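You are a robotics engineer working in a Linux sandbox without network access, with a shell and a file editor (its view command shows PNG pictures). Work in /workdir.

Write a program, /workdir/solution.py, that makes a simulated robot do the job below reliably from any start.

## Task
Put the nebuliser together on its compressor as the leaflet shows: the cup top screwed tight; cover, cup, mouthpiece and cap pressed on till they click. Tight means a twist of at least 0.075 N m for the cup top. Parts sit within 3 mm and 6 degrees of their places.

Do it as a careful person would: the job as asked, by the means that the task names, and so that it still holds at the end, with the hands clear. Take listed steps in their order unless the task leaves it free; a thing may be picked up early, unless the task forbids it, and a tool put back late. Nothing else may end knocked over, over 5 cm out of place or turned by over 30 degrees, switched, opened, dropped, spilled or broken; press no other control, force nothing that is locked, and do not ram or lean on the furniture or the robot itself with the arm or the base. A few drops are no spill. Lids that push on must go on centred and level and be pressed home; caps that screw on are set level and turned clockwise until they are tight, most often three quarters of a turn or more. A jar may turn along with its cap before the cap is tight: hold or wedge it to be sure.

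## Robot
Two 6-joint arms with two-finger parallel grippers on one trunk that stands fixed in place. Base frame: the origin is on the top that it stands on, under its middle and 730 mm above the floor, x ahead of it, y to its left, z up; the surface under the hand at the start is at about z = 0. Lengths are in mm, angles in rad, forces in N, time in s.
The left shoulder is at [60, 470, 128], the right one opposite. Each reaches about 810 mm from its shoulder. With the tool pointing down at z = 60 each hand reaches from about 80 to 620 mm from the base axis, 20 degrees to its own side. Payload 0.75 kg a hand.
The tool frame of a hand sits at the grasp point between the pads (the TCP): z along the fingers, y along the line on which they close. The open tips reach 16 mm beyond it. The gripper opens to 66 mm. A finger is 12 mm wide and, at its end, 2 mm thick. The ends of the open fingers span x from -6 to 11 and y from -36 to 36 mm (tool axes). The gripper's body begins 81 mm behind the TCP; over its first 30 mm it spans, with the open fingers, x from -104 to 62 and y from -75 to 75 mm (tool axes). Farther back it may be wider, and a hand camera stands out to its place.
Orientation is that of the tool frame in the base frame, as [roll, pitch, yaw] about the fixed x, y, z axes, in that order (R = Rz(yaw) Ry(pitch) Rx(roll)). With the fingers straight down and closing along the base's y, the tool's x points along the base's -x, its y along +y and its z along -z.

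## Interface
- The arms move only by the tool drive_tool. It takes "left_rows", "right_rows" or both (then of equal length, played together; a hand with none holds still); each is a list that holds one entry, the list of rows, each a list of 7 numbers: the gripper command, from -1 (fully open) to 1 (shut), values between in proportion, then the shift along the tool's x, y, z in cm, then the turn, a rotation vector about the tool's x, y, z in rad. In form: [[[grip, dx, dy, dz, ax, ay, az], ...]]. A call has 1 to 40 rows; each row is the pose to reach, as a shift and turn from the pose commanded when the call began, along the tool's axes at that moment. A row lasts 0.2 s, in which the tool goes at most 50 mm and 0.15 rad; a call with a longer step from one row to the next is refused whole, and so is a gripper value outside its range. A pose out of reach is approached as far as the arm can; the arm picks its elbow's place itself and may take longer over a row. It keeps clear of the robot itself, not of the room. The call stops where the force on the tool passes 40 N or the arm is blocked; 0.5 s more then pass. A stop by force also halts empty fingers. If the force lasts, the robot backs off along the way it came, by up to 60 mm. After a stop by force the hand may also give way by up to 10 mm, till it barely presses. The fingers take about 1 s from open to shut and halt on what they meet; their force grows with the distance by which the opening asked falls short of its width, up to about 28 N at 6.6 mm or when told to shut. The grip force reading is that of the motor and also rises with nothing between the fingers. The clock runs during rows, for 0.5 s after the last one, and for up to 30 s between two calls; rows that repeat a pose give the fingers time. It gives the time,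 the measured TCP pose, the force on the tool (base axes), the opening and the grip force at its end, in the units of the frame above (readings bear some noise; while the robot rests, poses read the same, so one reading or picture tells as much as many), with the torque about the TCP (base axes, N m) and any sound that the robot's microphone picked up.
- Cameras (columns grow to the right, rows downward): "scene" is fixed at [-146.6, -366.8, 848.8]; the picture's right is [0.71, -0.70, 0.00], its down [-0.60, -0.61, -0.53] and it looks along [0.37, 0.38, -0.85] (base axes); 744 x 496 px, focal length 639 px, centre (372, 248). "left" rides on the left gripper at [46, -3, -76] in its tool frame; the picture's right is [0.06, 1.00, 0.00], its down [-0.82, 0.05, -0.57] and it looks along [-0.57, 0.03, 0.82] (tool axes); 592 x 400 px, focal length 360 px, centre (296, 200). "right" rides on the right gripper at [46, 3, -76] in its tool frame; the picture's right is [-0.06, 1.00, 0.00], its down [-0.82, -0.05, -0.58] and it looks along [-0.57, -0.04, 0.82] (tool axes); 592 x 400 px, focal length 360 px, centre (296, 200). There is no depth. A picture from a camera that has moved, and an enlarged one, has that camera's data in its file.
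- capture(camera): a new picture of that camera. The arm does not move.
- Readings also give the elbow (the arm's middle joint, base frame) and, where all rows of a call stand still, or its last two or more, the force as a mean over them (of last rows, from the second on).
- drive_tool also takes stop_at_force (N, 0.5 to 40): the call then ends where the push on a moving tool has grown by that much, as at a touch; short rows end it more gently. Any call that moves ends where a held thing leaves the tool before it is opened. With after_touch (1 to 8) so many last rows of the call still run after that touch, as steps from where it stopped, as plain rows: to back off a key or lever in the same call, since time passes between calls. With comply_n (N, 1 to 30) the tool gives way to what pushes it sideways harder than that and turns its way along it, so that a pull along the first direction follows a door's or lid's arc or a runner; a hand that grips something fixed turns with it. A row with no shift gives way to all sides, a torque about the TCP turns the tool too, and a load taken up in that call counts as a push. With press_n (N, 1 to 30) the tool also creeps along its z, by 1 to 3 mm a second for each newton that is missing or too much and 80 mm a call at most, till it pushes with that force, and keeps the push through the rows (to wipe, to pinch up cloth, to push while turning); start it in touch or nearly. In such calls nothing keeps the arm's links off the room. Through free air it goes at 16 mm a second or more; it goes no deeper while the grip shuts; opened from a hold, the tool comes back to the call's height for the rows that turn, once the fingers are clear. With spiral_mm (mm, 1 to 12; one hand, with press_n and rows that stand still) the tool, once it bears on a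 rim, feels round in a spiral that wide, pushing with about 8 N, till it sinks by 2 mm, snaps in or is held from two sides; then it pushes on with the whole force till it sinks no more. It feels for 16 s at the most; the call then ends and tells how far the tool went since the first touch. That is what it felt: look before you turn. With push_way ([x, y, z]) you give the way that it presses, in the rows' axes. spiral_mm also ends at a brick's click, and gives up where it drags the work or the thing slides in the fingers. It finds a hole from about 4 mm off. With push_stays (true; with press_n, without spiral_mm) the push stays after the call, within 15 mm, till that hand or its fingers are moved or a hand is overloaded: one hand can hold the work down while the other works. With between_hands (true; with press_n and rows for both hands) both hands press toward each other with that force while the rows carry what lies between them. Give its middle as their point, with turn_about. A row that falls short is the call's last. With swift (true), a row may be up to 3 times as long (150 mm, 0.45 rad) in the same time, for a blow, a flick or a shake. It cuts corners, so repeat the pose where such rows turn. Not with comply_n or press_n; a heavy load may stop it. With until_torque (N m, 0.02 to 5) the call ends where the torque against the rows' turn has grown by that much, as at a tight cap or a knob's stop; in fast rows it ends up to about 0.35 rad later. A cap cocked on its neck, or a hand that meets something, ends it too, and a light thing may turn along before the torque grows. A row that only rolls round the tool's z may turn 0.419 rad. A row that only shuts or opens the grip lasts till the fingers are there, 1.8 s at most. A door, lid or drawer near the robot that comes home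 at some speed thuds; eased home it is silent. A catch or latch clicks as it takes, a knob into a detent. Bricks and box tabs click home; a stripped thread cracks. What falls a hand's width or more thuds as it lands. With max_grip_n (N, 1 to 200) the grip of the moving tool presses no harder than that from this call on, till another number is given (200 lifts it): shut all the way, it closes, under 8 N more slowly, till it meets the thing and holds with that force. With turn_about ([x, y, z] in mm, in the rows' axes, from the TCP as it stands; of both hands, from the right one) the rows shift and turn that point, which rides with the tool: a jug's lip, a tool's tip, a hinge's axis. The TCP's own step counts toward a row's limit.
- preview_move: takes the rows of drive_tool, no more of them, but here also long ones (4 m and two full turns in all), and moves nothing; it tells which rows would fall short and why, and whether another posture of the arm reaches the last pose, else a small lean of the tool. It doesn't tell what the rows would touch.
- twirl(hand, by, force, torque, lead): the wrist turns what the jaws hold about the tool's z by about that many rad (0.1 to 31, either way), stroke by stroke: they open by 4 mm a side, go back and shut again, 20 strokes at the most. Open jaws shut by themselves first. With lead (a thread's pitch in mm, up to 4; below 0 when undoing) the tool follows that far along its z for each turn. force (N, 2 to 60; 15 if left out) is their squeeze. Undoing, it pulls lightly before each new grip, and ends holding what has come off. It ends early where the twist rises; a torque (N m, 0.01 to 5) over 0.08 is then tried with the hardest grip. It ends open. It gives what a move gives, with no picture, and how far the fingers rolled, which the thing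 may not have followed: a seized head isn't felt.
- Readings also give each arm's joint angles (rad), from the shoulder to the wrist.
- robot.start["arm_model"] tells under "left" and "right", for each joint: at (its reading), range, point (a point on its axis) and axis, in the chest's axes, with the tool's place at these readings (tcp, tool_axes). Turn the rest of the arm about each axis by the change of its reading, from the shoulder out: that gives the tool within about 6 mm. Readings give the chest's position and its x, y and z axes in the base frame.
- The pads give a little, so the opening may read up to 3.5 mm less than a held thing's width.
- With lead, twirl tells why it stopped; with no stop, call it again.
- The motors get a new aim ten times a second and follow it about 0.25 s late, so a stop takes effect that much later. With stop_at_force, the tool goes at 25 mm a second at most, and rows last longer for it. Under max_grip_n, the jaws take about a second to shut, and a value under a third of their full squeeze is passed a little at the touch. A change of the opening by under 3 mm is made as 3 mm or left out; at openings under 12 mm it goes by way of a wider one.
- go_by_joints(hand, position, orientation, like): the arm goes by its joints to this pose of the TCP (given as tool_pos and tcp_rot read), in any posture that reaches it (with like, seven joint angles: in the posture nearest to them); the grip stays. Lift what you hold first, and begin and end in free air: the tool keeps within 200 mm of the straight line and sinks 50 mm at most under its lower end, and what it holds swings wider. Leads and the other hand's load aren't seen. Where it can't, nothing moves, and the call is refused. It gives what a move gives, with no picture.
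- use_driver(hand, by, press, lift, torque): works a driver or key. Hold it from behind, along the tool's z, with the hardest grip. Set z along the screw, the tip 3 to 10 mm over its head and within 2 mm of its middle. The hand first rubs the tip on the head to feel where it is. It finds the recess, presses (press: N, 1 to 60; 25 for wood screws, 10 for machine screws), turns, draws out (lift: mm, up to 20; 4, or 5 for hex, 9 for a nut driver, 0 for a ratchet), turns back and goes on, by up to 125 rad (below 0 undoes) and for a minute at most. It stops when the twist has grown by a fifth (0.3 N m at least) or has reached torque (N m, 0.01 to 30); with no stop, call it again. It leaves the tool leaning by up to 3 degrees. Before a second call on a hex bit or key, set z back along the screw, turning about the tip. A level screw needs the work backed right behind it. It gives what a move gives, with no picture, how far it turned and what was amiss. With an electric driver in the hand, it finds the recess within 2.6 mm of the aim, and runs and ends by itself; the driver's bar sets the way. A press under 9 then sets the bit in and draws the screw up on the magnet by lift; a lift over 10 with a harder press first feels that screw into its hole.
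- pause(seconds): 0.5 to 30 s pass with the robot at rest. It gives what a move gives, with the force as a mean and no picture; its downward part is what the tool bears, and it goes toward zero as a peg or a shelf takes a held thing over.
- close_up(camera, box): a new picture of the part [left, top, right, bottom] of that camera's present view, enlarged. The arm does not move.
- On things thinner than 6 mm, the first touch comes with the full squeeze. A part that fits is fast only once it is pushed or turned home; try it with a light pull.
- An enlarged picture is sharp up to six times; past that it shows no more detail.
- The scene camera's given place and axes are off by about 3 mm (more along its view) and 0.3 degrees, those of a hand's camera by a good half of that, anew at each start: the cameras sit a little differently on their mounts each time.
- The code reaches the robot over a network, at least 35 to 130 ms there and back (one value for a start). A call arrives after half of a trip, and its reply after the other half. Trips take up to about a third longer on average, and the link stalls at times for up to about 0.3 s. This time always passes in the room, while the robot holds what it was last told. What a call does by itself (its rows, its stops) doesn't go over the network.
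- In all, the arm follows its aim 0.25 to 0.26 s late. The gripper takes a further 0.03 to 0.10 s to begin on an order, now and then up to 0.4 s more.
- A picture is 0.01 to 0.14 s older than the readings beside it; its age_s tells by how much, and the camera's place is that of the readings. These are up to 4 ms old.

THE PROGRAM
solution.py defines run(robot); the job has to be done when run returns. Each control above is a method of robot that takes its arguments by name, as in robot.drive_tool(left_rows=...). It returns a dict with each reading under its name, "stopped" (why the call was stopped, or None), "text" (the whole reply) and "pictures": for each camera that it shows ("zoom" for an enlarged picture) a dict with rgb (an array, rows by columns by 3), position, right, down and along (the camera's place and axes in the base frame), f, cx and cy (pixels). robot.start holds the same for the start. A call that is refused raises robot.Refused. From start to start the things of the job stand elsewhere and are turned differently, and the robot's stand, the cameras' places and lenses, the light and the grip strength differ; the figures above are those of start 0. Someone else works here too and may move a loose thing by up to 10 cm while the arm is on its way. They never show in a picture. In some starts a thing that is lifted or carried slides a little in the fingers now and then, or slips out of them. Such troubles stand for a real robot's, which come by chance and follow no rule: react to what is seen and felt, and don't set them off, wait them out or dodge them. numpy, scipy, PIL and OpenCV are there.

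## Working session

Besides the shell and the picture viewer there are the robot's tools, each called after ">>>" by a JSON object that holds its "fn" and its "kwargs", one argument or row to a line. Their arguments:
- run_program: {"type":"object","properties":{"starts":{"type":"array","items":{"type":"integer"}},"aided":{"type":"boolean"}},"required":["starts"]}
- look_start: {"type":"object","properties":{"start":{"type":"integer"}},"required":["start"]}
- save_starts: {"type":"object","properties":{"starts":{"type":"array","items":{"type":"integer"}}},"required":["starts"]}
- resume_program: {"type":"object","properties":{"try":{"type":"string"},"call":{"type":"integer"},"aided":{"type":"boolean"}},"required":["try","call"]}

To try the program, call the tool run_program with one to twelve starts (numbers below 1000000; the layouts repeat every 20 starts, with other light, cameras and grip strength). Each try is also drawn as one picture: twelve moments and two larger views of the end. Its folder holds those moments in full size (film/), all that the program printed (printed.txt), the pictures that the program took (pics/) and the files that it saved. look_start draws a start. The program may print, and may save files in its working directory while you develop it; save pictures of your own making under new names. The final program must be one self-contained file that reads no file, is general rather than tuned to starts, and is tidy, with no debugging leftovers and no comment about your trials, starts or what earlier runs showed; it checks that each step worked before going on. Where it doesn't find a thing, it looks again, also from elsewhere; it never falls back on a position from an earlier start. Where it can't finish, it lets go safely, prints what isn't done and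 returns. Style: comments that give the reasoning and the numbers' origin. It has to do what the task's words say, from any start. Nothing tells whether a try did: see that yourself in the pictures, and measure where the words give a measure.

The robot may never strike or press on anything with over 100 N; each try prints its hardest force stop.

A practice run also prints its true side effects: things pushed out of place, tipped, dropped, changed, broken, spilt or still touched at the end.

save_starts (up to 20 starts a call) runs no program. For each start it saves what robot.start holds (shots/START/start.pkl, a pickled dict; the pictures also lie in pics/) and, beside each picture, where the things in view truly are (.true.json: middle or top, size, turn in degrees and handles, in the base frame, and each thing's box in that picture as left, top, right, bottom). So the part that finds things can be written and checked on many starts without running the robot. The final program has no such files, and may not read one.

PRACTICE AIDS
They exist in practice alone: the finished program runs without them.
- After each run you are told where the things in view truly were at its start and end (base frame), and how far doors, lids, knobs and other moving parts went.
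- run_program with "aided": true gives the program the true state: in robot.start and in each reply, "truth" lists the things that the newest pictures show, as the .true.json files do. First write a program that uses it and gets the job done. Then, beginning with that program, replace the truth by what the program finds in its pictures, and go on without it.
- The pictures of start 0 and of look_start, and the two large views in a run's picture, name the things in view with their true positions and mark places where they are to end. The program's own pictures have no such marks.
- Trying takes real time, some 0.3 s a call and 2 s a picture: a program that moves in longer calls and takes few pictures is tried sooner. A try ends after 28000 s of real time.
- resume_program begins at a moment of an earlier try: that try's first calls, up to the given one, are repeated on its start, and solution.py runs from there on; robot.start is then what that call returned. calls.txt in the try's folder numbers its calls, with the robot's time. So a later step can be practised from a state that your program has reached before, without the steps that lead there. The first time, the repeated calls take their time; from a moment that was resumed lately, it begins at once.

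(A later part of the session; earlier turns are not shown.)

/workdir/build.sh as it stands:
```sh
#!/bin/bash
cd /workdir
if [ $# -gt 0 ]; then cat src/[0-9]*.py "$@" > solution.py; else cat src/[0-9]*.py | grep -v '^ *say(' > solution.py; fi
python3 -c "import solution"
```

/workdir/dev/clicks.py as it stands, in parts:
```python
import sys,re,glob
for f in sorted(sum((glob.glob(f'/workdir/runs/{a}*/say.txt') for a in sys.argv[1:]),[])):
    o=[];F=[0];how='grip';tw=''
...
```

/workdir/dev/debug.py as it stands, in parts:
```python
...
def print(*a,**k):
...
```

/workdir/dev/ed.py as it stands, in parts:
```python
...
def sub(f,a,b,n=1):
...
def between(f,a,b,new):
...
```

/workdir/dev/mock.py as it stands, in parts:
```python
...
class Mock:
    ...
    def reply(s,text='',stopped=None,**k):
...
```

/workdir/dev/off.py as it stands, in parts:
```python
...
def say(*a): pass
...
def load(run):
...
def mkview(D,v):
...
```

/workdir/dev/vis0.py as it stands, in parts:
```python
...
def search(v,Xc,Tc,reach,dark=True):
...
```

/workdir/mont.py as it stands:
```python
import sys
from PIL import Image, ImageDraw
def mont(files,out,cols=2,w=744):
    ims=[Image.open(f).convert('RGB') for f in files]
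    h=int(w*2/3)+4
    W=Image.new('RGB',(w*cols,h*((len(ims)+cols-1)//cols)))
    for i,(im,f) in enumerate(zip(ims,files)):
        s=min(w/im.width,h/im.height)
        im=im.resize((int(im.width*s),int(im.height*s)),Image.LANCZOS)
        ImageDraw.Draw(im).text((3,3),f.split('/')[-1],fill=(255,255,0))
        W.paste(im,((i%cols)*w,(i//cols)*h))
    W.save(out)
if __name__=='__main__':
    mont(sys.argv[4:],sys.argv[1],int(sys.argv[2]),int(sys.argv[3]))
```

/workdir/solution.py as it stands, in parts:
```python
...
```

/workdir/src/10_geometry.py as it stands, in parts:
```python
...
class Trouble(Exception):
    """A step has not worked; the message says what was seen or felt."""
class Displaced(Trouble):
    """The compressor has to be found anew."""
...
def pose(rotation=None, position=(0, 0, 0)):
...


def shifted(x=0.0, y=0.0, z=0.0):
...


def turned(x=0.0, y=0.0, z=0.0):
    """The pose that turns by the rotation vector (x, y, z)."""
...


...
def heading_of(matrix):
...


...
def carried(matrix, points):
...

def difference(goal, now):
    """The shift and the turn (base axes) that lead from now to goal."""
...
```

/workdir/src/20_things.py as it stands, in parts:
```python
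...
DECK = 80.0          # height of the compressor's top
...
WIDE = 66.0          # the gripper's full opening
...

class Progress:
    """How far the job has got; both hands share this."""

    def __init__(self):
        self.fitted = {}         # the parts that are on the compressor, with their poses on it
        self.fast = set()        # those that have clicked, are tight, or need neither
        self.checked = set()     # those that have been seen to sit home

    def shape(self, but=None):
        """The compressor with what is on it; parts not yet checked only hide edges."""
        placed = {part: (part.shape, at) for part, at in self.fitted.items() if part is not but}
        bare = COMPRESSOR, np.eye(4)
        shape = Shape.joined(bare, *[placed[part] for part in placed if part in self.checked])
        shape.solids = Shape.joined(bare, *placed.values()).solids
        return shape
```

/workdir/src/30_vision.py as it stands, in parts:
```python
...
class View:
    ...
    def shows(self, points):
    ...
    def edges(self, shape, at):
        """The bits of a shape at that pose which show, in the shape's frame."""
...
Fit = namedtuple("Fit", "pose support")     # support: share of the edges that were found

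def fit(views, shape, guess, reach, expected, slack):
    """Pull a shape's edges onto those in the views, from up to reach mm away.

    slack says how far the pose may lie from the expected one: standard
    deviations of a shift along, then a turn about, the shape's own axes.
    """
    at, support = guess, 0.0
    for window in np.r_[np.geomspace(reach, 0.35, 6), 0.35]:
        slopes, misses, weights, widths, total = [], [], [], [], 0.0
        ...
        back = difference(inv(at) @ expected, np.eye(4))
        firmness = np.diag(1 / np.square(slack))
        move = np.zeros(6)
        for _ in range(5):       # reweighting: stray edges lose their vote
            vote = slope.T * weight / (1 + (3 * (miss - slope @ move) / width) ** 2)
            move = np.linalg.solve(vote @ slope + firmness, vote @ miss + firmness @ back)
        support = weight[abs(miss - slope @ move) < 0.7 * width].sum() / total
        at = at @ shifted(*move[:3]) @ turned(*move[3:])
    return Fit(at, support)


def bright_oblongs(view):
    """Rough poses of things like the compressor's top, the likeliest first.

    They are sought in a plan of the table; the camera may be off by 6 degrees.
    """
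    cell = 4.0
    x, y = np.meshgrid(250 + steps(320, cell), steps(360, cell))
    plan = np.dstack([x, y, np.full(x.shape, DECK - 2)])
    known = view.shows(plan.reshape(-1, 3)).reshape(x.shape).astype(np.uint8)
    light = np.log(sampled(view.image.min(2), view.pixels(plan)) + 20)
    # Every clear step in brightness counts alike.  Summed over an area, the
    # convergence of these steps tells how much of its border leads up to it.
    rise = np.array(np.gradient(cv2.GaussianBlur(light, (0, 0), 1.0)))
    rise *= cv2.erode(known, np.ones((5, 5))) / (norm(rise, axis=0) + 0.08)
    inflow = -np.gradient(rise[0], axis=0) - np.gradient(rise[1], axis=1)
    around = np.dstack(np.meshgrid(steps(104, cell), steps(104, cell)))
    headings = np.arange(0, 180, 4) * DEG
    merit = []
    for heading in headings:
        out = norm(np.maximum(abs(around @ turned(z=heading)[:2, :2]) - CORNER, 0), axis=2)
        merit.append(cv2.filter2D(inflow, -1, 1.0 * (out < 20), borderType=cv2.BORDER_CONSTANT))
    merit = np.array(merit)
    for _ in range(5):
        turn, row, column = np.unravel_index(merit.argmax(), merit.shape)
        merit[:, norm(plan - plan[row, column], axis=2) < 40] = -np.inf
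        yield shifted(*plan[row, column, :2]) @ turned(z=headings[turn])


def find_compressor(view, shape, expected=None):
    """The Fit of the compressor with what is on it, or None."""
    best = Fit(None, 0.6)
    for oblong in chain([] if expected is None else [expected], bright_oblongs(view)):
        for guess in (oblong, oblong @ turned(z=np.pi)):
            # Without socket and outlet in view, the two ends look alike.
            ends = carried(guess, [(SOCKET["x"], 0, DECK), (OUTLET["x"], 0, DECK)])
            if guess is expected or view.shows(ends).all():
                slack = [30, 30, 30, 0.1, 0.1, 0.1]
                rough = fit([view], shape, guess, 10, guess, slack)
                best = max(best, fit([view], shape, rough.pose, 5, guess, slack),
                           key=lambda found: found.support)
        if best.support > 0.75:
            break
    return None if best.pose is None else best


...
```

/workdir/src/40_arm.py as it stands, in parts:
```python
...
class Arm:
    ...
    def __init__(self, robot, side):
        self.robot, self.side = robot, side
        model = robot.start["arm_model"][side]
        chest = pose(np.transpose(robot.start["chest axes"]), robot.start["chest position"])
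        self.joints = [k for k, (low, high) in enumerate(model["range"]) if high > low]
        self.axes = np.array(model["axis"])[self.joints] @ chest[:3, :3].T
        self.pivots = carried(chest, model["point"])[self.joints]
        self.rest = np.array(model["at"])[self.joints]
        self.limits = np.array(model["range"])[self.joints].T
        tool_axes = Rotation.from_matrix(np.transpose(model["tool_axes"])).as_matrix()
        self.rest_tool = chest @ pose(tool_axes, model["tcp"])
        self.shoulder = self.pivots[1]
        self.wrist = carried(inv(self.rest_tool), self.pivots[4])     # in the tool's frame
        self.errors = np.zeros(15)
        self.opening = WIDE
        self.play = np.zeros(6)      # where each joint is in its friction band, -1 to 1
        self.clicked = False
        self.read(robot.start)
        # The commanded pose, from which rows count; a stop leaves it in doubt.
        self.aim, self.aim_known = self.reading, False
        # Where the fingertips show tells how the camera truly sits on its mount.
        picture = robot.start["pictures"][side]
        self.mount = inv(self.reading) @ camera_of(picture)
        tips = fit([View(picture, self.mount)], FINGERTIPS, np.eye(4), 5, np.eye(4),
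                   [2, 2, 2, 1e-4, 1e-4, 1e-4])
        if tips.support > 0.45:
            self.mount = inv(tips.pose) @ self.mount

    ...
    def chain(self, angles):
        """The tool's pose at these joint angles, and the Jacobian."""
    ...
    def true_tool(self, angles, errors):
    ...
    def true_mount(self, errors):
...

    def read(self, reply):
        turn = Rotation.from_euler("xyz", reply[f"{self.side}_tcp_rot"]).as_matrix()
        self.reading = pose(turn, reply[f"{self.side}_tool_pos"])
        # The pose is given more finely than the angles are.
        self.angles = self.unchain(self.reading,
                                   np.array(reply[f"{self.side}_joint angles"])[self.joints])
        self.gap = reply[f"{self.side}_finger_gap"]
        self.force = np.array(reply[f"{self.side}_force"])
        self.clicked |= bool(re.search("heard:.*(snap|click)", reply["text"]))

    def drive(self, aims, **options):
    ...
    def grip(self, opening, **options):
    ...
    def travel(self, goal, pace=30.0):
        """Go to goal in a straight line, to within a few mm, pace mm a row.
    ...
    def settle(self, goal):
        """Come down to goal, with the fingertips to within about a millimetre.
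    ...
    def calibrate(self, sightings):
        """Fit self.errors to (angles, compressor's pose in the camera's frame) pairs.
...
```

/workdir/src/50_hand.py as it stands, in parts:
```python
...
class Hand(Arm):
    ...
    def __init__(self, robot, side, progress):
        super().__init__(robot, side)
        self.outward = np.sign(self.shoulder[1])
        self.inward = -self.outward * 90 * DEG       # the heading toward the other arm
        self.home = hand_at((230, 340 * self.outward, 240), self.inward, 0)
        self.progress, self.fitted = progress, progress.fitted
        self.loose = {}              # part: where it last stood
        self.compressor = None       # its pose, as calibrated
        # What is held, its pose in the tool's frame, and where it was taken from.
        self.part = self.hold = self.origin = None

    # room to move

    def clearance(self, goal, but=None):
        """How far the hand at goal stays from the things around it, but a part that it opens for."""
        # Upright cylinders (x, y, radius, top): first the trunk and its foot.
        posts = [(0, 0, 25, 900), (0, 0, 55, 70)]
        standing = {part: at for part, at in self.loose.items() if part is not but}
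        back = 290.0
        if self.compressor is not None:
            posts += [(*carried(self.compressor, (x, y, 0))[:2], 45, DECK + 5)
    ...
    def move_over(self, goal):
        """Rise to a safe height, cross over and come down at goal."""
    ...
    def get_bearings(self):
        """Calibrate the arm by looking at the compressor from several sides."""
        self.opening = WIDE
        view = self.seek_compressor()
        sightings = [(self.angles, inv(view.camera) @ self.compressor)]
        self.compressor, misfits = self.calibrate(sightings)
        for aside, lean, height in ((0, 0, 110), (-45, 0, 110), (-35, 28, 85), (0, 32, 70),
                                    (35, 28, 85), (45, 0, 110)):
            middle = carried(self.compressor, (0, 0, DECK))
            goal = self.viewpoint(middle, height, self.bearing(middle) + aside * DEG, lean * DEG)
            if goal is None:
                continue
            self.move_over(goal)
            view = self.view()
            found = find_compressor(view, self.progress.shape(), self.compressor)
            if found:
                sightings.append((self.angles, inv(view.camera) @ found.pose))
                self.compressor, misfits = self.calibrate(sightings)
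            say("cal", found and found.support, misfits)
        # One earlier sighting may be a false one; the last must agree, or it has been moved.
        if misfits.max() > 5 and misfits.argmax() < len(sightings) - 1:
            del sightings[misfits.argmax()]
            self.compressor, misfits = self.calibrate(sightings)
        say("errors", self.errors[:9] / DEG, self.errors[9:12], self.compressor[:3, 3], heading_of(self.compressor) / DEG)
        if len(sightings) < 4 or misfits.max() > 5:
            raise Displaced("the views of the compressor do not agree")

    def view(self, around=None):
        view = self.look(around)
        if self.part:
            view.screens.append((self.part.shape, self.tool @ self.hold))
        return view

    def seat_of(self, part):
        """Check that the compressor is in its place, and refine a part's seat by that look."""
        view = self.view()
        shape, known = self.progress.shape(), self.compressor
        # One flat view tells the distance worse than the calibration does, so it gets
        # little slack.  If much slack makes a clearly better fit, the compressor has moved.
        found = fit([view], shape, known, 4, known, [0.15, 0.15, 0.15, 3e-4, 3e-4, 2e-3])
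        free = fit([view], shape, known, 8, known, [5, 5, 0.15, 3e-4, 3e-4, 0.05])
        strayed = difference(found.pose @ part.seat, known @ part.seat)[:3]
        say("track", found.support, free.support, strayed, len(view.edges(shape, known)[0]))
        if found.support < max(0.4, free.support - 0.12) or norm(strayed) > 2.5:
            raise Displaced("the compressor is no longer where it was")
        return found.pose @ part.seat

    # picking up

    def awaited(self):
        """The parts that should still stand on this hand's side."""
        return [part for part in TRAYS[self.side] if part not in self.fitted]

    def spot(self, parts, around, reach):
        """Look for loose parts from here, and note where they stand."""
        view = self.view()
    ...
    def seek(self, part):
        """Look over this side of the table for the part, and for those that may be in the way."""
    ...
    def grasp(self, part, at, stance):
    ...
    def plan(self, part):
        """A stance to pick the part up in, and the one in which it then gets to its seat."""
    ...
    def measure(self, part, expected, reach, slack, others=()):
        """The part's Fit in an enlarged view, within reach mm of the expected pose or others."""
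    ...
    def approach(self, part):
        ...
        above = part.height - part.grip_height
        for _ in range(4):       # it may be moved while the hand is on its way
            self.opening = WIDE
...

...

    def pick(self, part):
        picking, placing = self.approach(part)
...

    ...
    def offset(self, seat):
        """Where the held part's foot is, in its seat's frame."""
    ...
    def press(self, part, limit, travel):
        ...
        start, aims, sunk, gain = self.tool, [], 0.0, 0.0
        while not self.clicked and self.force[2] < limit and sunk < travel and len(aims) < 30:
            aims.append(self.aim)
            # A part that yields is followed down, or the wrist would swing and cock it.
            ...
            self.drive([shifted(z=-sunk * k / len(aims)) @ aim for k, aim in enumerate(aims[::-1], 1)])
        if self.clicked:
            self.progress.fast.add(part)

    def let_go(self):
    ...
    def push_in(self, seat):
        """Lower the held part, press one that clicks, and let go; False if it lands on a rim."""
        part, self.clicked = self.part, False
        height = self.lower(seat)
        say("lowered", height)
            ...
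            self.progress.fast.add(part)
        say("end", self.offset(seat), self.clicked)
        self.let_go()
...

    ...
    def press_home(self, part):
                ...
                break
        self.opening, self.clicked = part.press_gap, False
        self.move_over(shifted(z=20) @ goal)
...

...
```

```bash
cd /workdir && python3 mont.py pics/m.png 2 888 runs/023_start37/o0347_comp.jpg runs/023_start37/o0349_comp.jpg runs/023_start37/o0351_comp.jpg runs/023_start26/o0070_comp.jpg
```

```text
(no output)
```

View /workdir/pics/m.png

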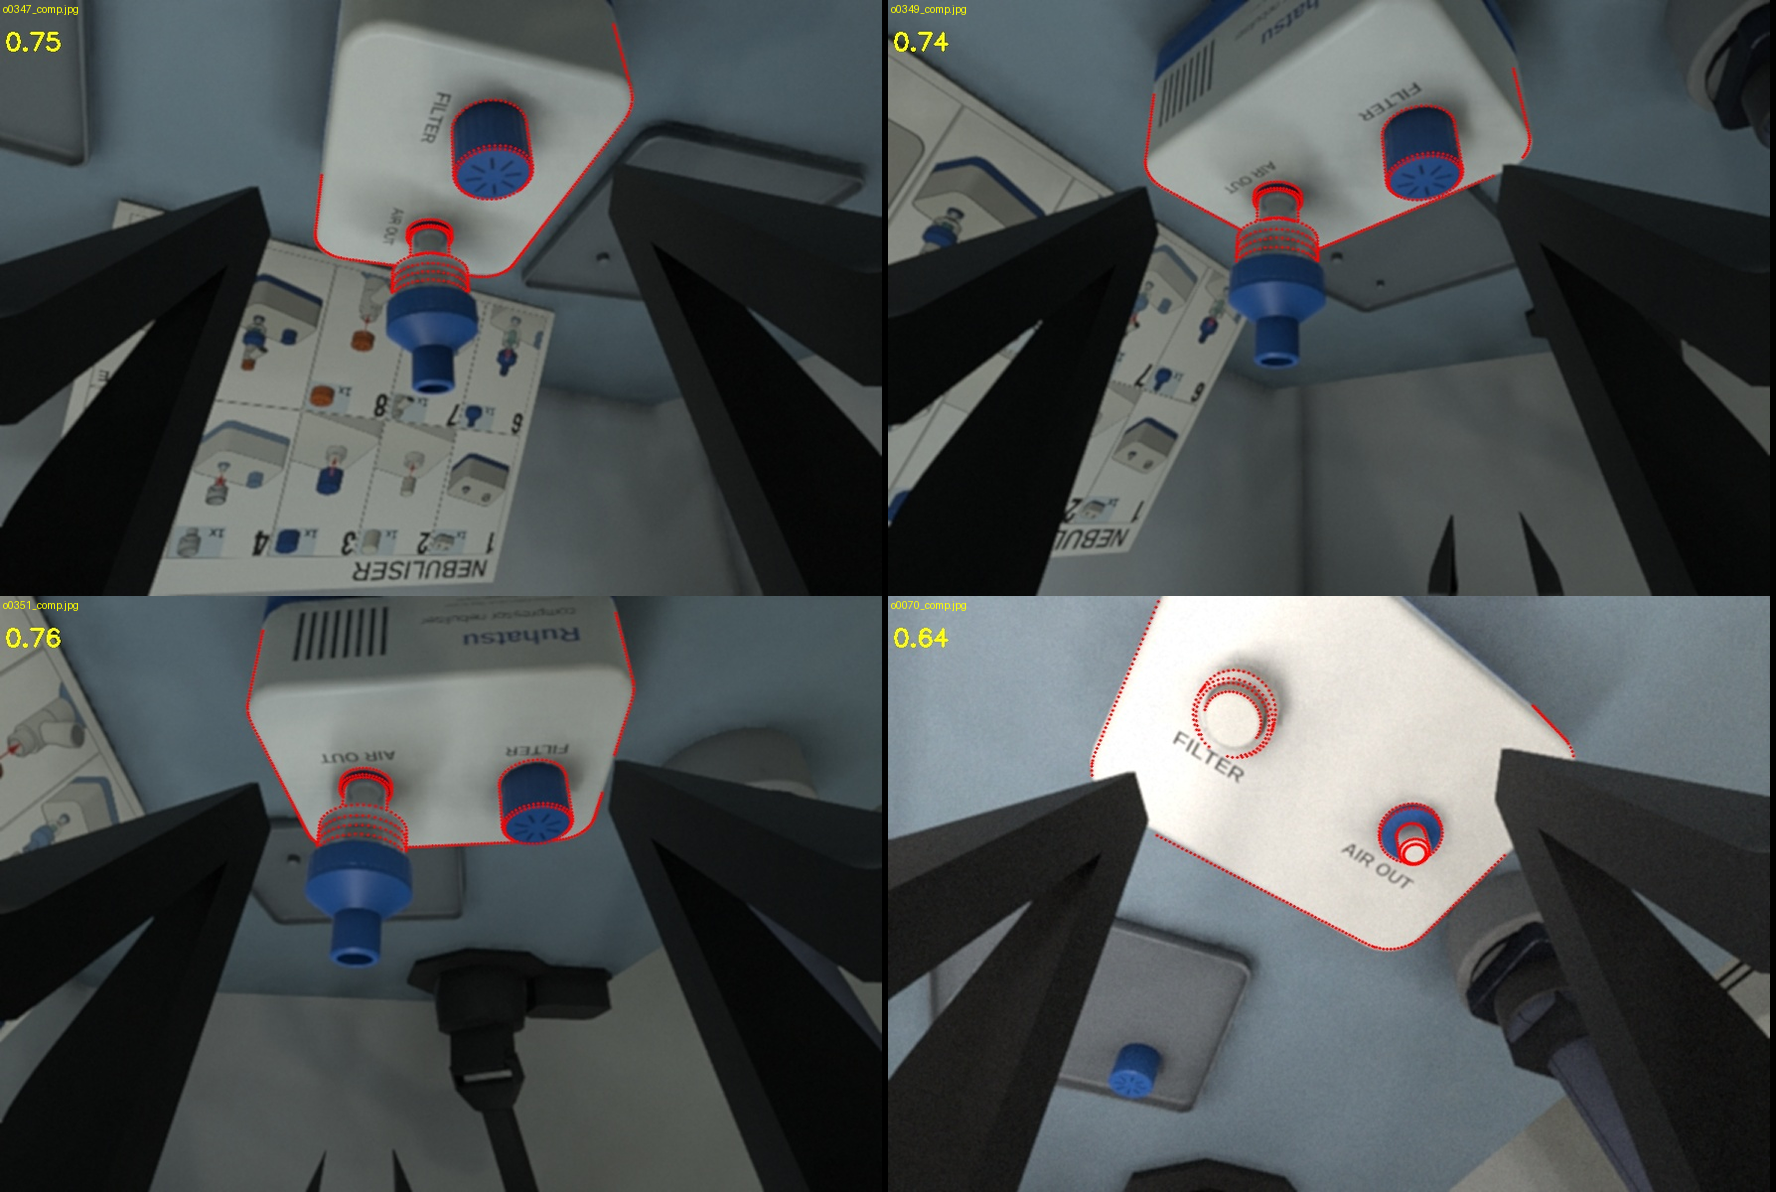

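```bash
cd /workdir && cat > dev/trk2.py <<'E'
exec(open('/workdir/dev/off.py').read())
rows=[]
for d in sorted(glob.glob('/workdir/runs/023_*')):
    run=d.split('/')[-1]; F=load(run)['fits']
    for a,b in zip(F,F[1:]):
        if a['name']=='comp' and a['slack'][0]==0.15:
            s=CUP.seat
            rows.append((run[-2:],a['views'][0][0],a['support'],b['support'],norm(difference(a['pose']@s,a['guess']@s)[:3]),norm(difference(b['pose']@s,a['guess']@s)[:3]),norm(difference(b['pose']@s,a['pose']@s)[:3]),difference(b['pose'],a['guess'])[5]/DEG))
print(len(rows))
for r in sorted(rows,key=lambda r:-r[5])[:12]: print(r[:2],np.round(r[2:],2))
print()
for r in sorted(rows,key=lambda r:r[2]-r[3])[:6]: print(r[:2],np.round(r[2:],2))
print()
for r in sorted(rows,key=lambda r:r[2])[:6]: print(r[:2],np.round(r[2:],2))
E
python3 dev/trk2.py
```

```text
203
('31', 372) [0.82 0.61 0.35 3.89 3.55 0.64]
('37', 388) [ 0.92  0.66  0.58  2.31  1.8  -0.5 ]
('36', 73) [0.87 0.56 0.45 2.25 1.88 0.02]
('39', 387) [0.91 0.72 0.5  2.2  1.91 1.85]
('37', 435) [ 0.73  0.48  0.24  2.15  1.95 -3.62]
('32', 346) [0.88 0.76 0.34 1.64 1.84 0.2 ]
('36', 135) [ 1.    1.    0.31  1.63  1.6  -0.06]
('37', 370) [ 0.82  0.8   0.88  1.54  1.14 -0.16]
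('37', 463) [ 0.68  0.73  1.08  1.51  0.7  -0.31]
('29', 362) [0.85 0.67 0.35 1.45 1.27 0.87]
('35', 378) [0.92 0.78 0.41 1.38 1.68 0.3 ]
('35', 105) [ 0.63  0.99  0.91  1.38  0.74 -0.96]

('35', 105) [ 0.63  0.99  0.91  1.38  0.74 -0.96]
('22', 101) [0.87 0.95 0.16 0.66 0.5  0.02]
('39', 311) [ 0.83  0.91  0.57  1.03  0.51 -0.37]
('28', 208) [ 0.79  0.87  0.66  0.89  0.26 -0.27]
('35', 233) [ 0.86  0.92  0.98  1.27  0.34 -0.18]
('22', 167) [0.88 0.94 0.26 0.49 0.29 0.29]

('28', 405) [0.58 0.59 0.57 0.79 0.34 0.22]
('35', 105) [ 0.63  0.99  0.91  1.38  0.74 -0.96]
('29', 410) [0.65 0.65 0.09 0.08 0.02 0.04]
('29', 394) [0.68 0.72 0.33 0.5  0.25 0.2 ]
('37', 463) [ 0.68  0.73  1.08  1.51  0.7  -0.31]
('37', 421) [ 0.69  0.68  0.75  1.12  0.63 -0.2 ]
```

```bash
cd /workdir && cat > dev/cal2.py <<'E'
exec(open('/workdir/dev/off.py').read())
import inspect,types
src=open('/workdir/src/30_vision.py').read(); s=src[src.index('def fit('):src.index('def bright_oblongs')].replace('def fit(','def fit2(').replace('    return Fit(at, support)','    return at,support,vote@slope+firmness'); exec(s)
def cal(self,sightings,mode,infl,floor):
    likely = np.r_[[1.5 * DEG] * 3, [3 * DEG] * 3, [0.5 * DEG] * 3, [0.5] * 3, [0.2 * DEG] * 3]
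    deck = shifted(z=DECK)
    standing=lambda v: shifted(*v[15:17]) @ turned(z=v[17])
    A=np.eye(6); A[0,4]=DECK; A[1,3]=-DECK
    Ws=[inv(np.linalg.cholesky(infl**2*A@inv(I)@A.T+np.diag(np.repeat([floor[0],floor[1]*DEG],3)**2))) for _,_,I in sightings]
    def misfits(values):
        errors = values[:15] * likely
        m=[W@difference(inv(standing(values)@deck)@self.true_tool(a,errors)@self.true_mount(errors)@seen@deck,np.eye(4)) for (a,seen,_),W in zip(sightings,Ws)]
        return np.r_[np.ravel(m), values[:15]]
    a, seen,_ = sightings[-1]
    guess = self.chain(a)[0] @ self.mount @ seen
    best = least_squares(misfits, np.r_[np.zeros(15), guess[:2, 3], heading_of(guess)],loss="soft_l1", f_scale=2.0, x_scale="jac")
    return best.x[:15] * likely,standing(best.x), abs(best.fun[:-15]).reshape(-1, 6).max(1)
CFG=[(0,(.3,.15)),(2,(.2,.08)),(4,(.2,.08)),(4,(.1,.04))]
res={c:[] for c in CFG}; mis={c:[] for c in CFG}
for d in sorted(glob.glob('/workdir/runs/023_*')):
    run=d.split('/')[-1]; D=load(run); L=D['log']
    arms={s:Arm(types.SimpleNamespace(start=D['start']),s) for s in TRAYS}
    def ang(n):
        side=L[n-1][1]['camera']; k=n-1
        while side+'_tool_pos' not in L[k][2]: k-=1
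        arms[side].read(L[k][2]); return side,arms[side].angles.copy()
    ev=[(int(m[1]),m[2]) for l in open(d+'/say.txt') if (m:=re.match(r'\[(\d+)\] (cal 0|errors|track|DONE.*)',l))]
    P=Progress(); cur=[]; C={}
    def shape_for(): return P.shape()
    for n,k in ev:
        if k.startswith('DONE'): p=next(p for p in LEAFLET_ORDER if p.name==k[5:]); P.fitted[p]=p.seat; P.checked.add(p)
        elif k=='cal 0': cur.append(n)
        elif k=='errors':
            S=[]
            first=max(f['views'][0][0] for f in D['fits'] if f['name']=='comp' and f['views'][0][0]<cur[0])
            for m in [first]+cur:
                f=max([f for f in D['fits'] if f['views'][0][0]==m and f['reach']==5],key=lambda f:f['support']); v=mkview(D,f['views'][0])
                at,sup,I=fit2([v],shape_for(),f['pose'],.5,f['expected'],f['slack']); side,a=ang(m); S.append((a,inv(v.camera)@f['pose'],I))
            cur=[]
            for c in CFG: C[side,c]=cal(arms[side],S,0,*c); mis[c].append(C[side,c][2].max())
        else:
            f=[f for f in D['fits'] if f['views'][0][0]==n][0]; v=mkview(D,f['views'][0]); side,a=ang(n); cam0=v.camera; scr=v.screens; sh=shape_for()
            for c in CFG:
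                e,comp,_=C[side,c]; v.camera=arms[side].true_tool(a,e)@arms[side].true_mount(e); T=v.camera@inv(cam0); v.screens=[(s,T@x) for s,x in scr]
                r=fit([v],sh,comp,4,comp,f['slack']); res[c].append((r.support,*difference(r.pose@CUP_TOP.seat,comp@CUP_TOP.seat)[[0,1,2,5]]))
for c in CFG:
    R=np.array(res[c]); print(c,'support %.3f min %.2f'%(R[:,0].mean(),R[:,0].min()),'rms',np.sqrt((R[:,1:]**2).mean(0))/[1,1,1,DEG],'max',abs(R[:,1:]).max(0)/[1,1,1,DEG],'mis',np.sort(mis[c])[[len(mis[c])//2,-4,-3,-2,-1]])
E
time python3 dev/cal2.py
```

```text
(0, (0.3, 0.15)) support 0.746 min 0.31 rms [0.27 0.29 0.22 0.09] max [0.99 0.85 0.87 0.23] mis [   2.64    8.94    9.61 1192.39 1197.18]
(2, (0.2, 0.08)) support 0.744 min 0.31 rms [0.26 0.28 0.19 0.09] max [0.99 0.98 0.59 0.24] mis [   1.92    4.91    9.8   755.15 1041.91]
(4, (0.2, 0.08)) support 0.744 min 0.32 rms [0.26 0.27 0.18 0.09] max [1.08 0.86 0.59 0.26] mis [  1.26   2.51   5.48 425.97 575.46]
(4, (0.1, 0.04)) support 0.743 min 0.31 rms [0.25 0.27 0.18 0.09] max [1.07 0.97 0.59 0.27] mis [  1.52   2.69   5.77 452.04 593.28]
real	5m8.174s
user	7m14.606s
sys	0m2.994s
```

```bash
cd /workdir && for f in runs/023_*/say.txt; do grep -B1 "errors" $f | grep cal | sed "s/^/${f:14:2} /"; done | cut -c1-120; grep -c "cal None" runs/023_*/say.txt
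```

```text
22 [16] cal 0.86 [2.03 0.7  0.68 1.58 1.01 0.88 1.41]
22 [165] cal 0.89 [1.25 1.81 0.8  1.9  0.75 1.59 1.27]
22 [328] cal 0.91 [1.33 1.51 1.67 1.42 0.92 1.55 1.23]
26 [16] cal 0.87 [0.89 0.82 0.39 1.3  1.76 0.81]
26 [70] cal 0.64 [5.   1.41 1.37 1.11 1.83 2.09 8.95]
26 [85] cal 0.8 [3.34 1.18 1.21 1.24 0.71 1.52 1.28]
26 [103] cal 0.82 [0.81 0.5  0.8  1.37 0.79 0.32]
26 [407] cal 0.83 [1.53 1.27 1.01 2.36 3.02 3.89 1.1 ]
27 [16] cal 0.71 [1.35 0.99 1.85 0.66 1.64 1.71 0.75]
27 [76] cal 0.85 [1.85 1.48 1.83 0.77 1.06 0.99 0.94]
27 [326] cal 0.91 [2.11 1.91 0.93 2.66 2.62 2.79 1.97]
28 [16] cal 0.9 [0.5  0.76 1.09 2.3  0.78 1.27 1.36]
28 [168] cal 0.87 [3.55 1.5  1.02 0.69 1.21 2.54 1.71]
28 [335] cal 0.88 [1.22 1.5  0.84 1.26 3.02 3.93 1.43]
29 [14] cal 0.83 [1.52 0.53 1.87 2.22 1.48 2.26]
29 [68] cal 0.81 [1.6  0.96 1.51 3.84 1.67 1.28 0.61]
29 [336] cal 0.9 [1.2  0.84 2.35 6.37 2.28 5.26 1.04]
31 [16] cal 0.79 [1.8  1.71 1.58 1.08 1.63 1.03]
31 [179] cal 0.9 [1192.39    1.51    1.08    0.53    1.38    1.41    1.71]
31 [354] cal 0.9 [1.34 0.93 1.81 2.01 2.04 3.15 2.85]
32 [16] cal 0.87 [1197.19    0.49    0.74    2.41    1.63    1.73    0.82]
32 [233] cal 0.81 [1.13 1.19 0.91 1.48 1.7  0.96 1.3 ]
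32 [328] cal 0.86 [1.15 1.41 1.61 1.26 2.01 1.19 2.5 ]
33 [12] cal 0.81 [1.6  1.56 2.36 1.73 1.1 ]
33 [161] cal 0.91 [0.86 0.85 0.99 1.3  2.51 0.74 0.46]
33 [328] cal 0.93 [1.11 1.05 0.69 1.14 1.93 1.03 0.98]
35 [16] cal 0.87 [1.07 2.25 1.38 1.61 1.41 1.53 2.51]
35 [120] cal 0.94 [1.57 1.65 1.23 2.59 1.3  2.41 2.66]
35 [204] cal 0.91 [2.43 1.53 0.75 1.29 2.59 4.9  1.3 ]
35 [358] cal 0.88 [1.7  1.68 1.46 0.82 1.7  3.15 1.09]
36 [16] cal 0.86 [2.64 1.1  0.94 1.12 0.94 0.77 1.18]
36 [180] cal 0.91 [1.16 0.74 1.06 1.22 1.37 1.97 0.72]
36 [353] cal 0.92 [2.   1.46 1.58 3.   1.51 2.84 1.07]
37 [16] cal 0.85 [0.87 1.35 1.81 1.7  0.91 1.61 4.17]
37 [70] cal 0.79 [0.74 0.92 0.74 0.88 1.88 0.65 1.1 ]
37 [353] cal 0.82 [3.41 1.01 2.11 7.28 9.41 7.74 2.6 ]
37 [368] cal 0.8 [1.68 1.08 1.43 6.03 3.87 1.57 1.96]
39 [16] cal 0.8 [1.14 1.1  1.45 1.32 2.23 3.49 2.64]
39 [77] cal 0.81 [0.54 0.4  0.99 1.4  2.03 2.11 1.32]
39 [367] cal 0.8 [2.09 1.41 1.62 3.57 7.82 3.24 2.39]
runs/023_start22/say.txt:0
runs/023_start26/say.txt:0
runs/023_start27/say.txt:0
runs/023_start28/say.txt:0
runs/023_start29/say.txt:0
runs/023_start31/say.txt:0
runs/023_start32/say.txt:0
runs/023_start33/say.txt:0
runs/023_start35/say.txt:0
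runs/023_start36/say.txt:0
runs/023_start37/say.txt:0
runs/023_start39/say.txt:0
```

```bash
cd /workdir && python3 - <<'E'
exec(open('/workdir/dev/off.py').read())
for run,a,b in (('023_start32',0,9),('023_start31',165,171)):
    for f in load(run)['fits']:
        n=f['views'][0][0]
        if a<n<=b and f['reach']==5: print(run,n,f['pose'][:3,3],round(heading_of(f['pose'])/DEG),round(f['support'],2))
E
ls runs/023_start31/o016*; python3 mont.py pics/m.png 2 888 runs/023_start32/o0004_comp.jpg runs/023_start31/o0167_comp.jpg
```

```text
023_start32 4 [208.67  -3.35  -1.82] 69 0.62
023_start32 4 [204.88 -43.16   1.04] 68 0.32
023_start32 4 [202.06 -46.32   1.91] -111 0.35
023_start32 4 [177.44 -84.04   2.28] 67 0.44
023_start32 4 [186.48 -87.67   7.61] -109 0.46
023_start32 4 [ 295.34 -188.47    8.43] 50 0.15
023_start32 4 [ 304.5  -203.71    1.02] -118 0.14
023_start32 6 [209.4    6.93  -4.48] 65 0.43
023_start32 6 [205.96  13.68   2.55] -110 0.88
023_start32 8 [220.67  -2.21  -9.85] -31 0.19
023_start32 8 [202.06  15.95  10.04] 134 0.1
023_start32 8 [198.03   7.54   0.97] 72 0.59
023_start32 8 [197.84   7.5    0.92] -108 0.87
023_start31 167 [155.91 -11.94  -2.72] 97 0.69
023_start31 167 [138.33 -39.4   -1.87] 3 0.22
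023_start31 167 [153.16 -64.39  21.79] -173 0.24
023_start31 167 [123.38 133.1   15.09] 105 0.24
023_start31 167 [139.36  66.26  55.95] -67 0.26
023_start31 167 [458.41 306.57 -23.17] 57 0.43
023_start31 167 [451.58 294.8  -19.36] -122 0.5
023_start31 169 [149.48   4.03  -0.57] 96 0.61
023_start31 169 [151.45   5.58  -0.83] -84 0.92
023_start31 171 [135.04 -20.3   11.19] -149 0.23
023_start31 171 [137.7  -18.17   4.52] 24 0.21
023_start31 171 [143.27 -20.37   2.12] 92 0.64
023_start31 171 [145.04 -18.87   0.76] -87 0.91
runs/023_start31/o0167_comp.jpg
runs/023_start31/o0169_comp.jpg
```

View /workdir/pics/m.png

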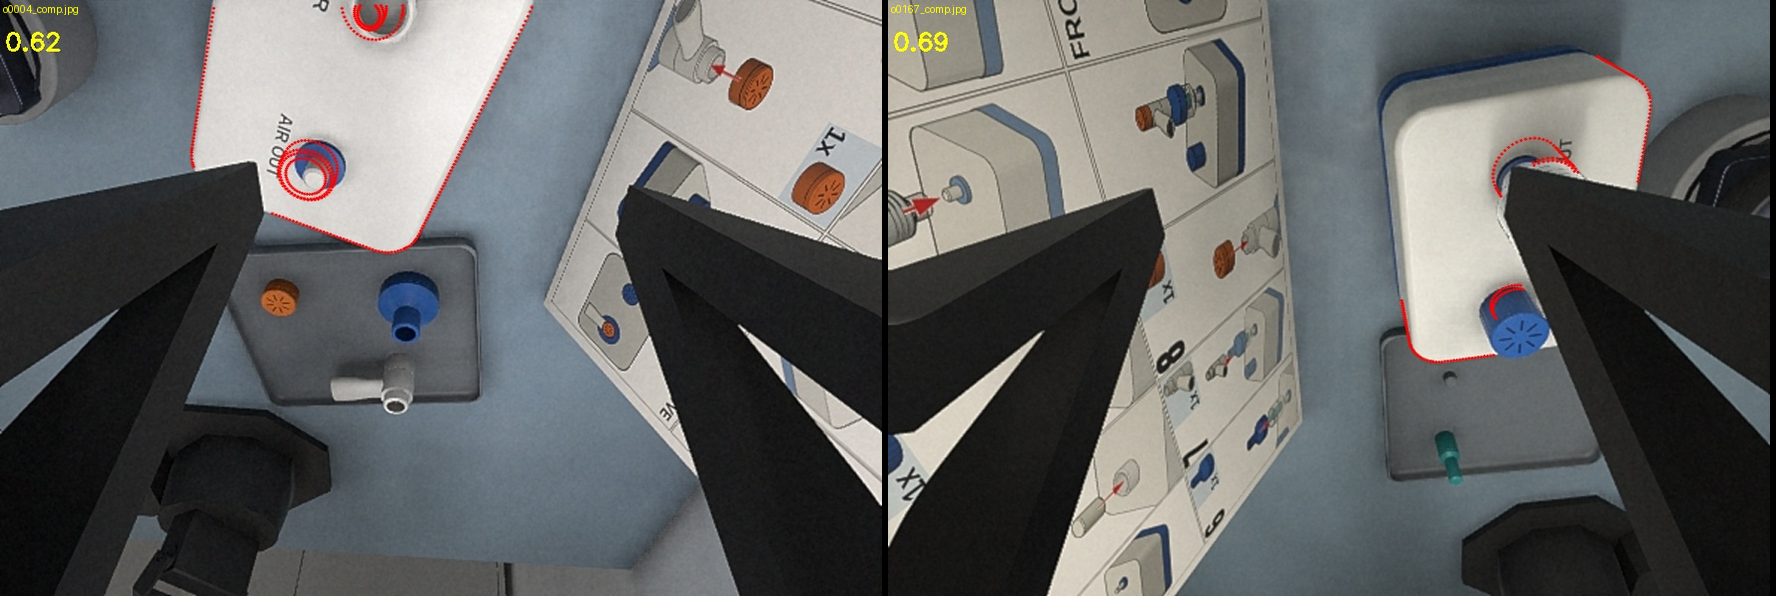

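```bash
cd /workdir && python3 - <<'E'
exec(open('dev/ed.py').read())
between('src/30_vision.py','''        for guess in (oblong, oblong @ turned(z=np.pi)):''','''        if best.support > 0.75:''','''        # Without socket and outlet in view, the two ends look alike.
        if view.shows(carried(oblong, [(-43, 0, DECK), (43, 0, DECK)])).all():
            guesses = [oblong, oblong @ turned(z=np.pi)]
        else:
            guesses = [oblong] if oblong is expected else []
        for guess in guesses:
            rough = fit([view], shape, guess, 10, guess, slack)
            best = max(best, fit([view], shape, rough.pose, 5, guess, slack),
                       key=lambda found: found.support)
''')
sub('src/30_vision.py','''    best = Fit(None, 0.6)
''','''    best, slack = Fit(None, 0.6), [30, 30, 30, 0.1, 0.1, 0.1]
''')
between('src/50_hand.py','''        # One earlier sighting may''','''    def view(self''','''        # One sighting may be a poor one; but if the last is far out, it has been moved.
        if misfits.max() > 5 and misfits[-1] < 12:
            del sightings[misfits.argmax()]
            self.compressor, misfits = self.calibrate(sightings)
        say("errors", self.errors[:9] / DEG, self.errors[9:12], self.compressor[:3, 3], heading_of(self.compressor) / DEG)
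        if len(sightings) < 4 or misfits.max() > 12:
            raise Displaced("the views of the compressor do not agree")

''')
between('src/50_hand.py','''        strayed = difference(found.pose @ part.seat''','''    # picking up''','''        seat = found.pose @ part.seat
        strayed, apart = (norm(difference(at @ part.seat, seat)[:3]) for at in (known, free.pose))
        say("track", found.support, free.support, strayed, apart, len(view.edges(shape, known)[0]))
        if found.support < 0.4 or strayed > 2.5 or apart > 1 and free.support > found.support + 0.12:
            raise Displaced("the compressor is no longer where it was")
        return seat

''')
# clicks
sub('src/20_things.py','''


class Progress''','''

class Progress''')
sub('src/20_things.py','''        self.checked = set()     # those that have been seen to sit home
''','''        self.checked = set()     # those that have been seen to sit home
        self.seating = None      # the part that was last set on

    def hear(self, text):
        """A click may come late, even as the fingers open."""
        if self.seating and self.seating.fit == "click" and re.search("heard:.*(snap|click)", text):
            self.fast.add(self.seating)
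''')
sub('src/40_arm.py','''        self.clicked = False
''','')
sub('src/40_arm.py','''        self.clicked |= bool(re.search("heard:.*(snap|click)", reply["text"]))
''','')
sub('src/50_hand.py','''        super().__init__(robot, side)
''','''        self.progress, self.fitted = progress, progress.fitted
        super().__init__(robot, side)
''')
sub('src/50_hand.py','''        self.progress, self.fitted = progress, progress.fitted
        self.loose''','''        self.loose''')
sub('src/50_hand.py','''    # room to move
''','''    def read(self, reply):
        super().read(reply)
        self.progress.hear(reply["text"])

    # room to move
''')
sub('src/50_hand.py','''        while not self.clicked and self.force[2] < limit and sunk < travel and len(aims) < 30:
''','''        while (part not in self.progress.fast and self.force[2] < limit and sunk < travel
               and len(aims) < 30):
''')
sub('src/50_hand.py','''        if self.clicked:
            self.progress.fast.add(part)
''','')
sub('src/50_hand.py','''        part, self.clicked = self.part, False
''','''        part = self.progress.seating = self.part
''')
sub('src/50_hand.py','self.offset(seat), self.clicked)','self.offset(seat), part in self.progress.fast)')
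sub('src/50_hand.py','self.opening, self.clicked = part.press_gap, False','self.opening = part.press_gap')
# approach
between('src/50_hand.py','''        for _ in range(4):       # it may be moved''','''    def pick(self''','''        for _ in range(5):       # it may be moved while the hand is on its way
            self.opening = WIDE
            if part not in self.loose:
                self.seek(part)
            picking, placing = self.plan(part)
            before = self.loose.pop(part)
            self.move_over(self.grasp(part, before, picking) @ shifted(24, 0, -above - 35))
            self.spot([part], before[:3, 3], 40)
            stands = self.loose.get(part)
            if stands is not None and norm(difference(stands, before)[:3]) < 12:
                if abs(difference(stands, before)[5]) > 10 * DEG:
                    continue     # it is turned otherwise than it seemed from afar
                goal = self.grasp(part, stands, picking)
                self.opening = part.opening
                self.travel(shifted(z=above + 8) @ goal)
                self.settle(goal)
                found = self.measure(part, stands, 3, [2, 2, 1, 0.003, 0.003, 0.05])
                say("at grasp", found.support, difference(found.pose, stands)[:3])
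                if found.support > 0.5:
                    self.loose[part] = found.pose
                    self.settle(self.grasp(part, found.pose, picking))
                    return picking, placing
            self.loose.clear()   # whoever moved it may have moved its neighbours too
        raise Trouble(f"the {part.name} does not stay where it was seen")

    def take_hold(self, part, at):
        for _ in range(2):
            self.grip(part.grip_width + 5)       # in two stages, so as to meet it slowly
            self.grip(0, max_grip_n=200)
            say("gap", self.gap)
            width = self.gap + 1.5               # the pads give by 1.5 mm
            if abs(width - part.grip_width) < 3:
                self.part, self.hold = part, inv(self.tool) @ at
                return
            self.grip(part.opening)
            if width < part.grip_width:
                break
            self.settle(shifted(z=2) @ self.tool)      # the tips have caught a wider piece below
        raise Trouble(f"the fingers closed to {width:.0f} mm on the {part.name}")

''')
E
grep -n "clicked" src/*.py; grep -h '"heard\|heard:' -r runs/023_start33/say.txt | head -3; python3 - <<'E'
import pickle
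L=pickle.load(open('/workdir/runs/023_start33/log.pkl','rb'))['log']
print([ (n,r['text'],list(r)) for n,k,r in L if n=='capture'][0])
E
```

```text
src/20_things.py:110:        self.fast = set()        # those that have clicked, are tight, or need neither
[92]    !! drive_tool ['heard: snap']
[175]    !! drive_tool ['heard: snap']
[433]    !! drive_tool ['heard: snap']
('capture', 'taken', ['stopped', 'text', 'taken', 'truth'])
```

```bash
cd /workdir && ./build.sh dev/debug.py; python3 dev/mock.py "[0,2]"
```

```text
layout 0
The nebuliser is put together.
   calls 444 14s
layout 2
The nebuliser is put together.
   calls 435 18s
```

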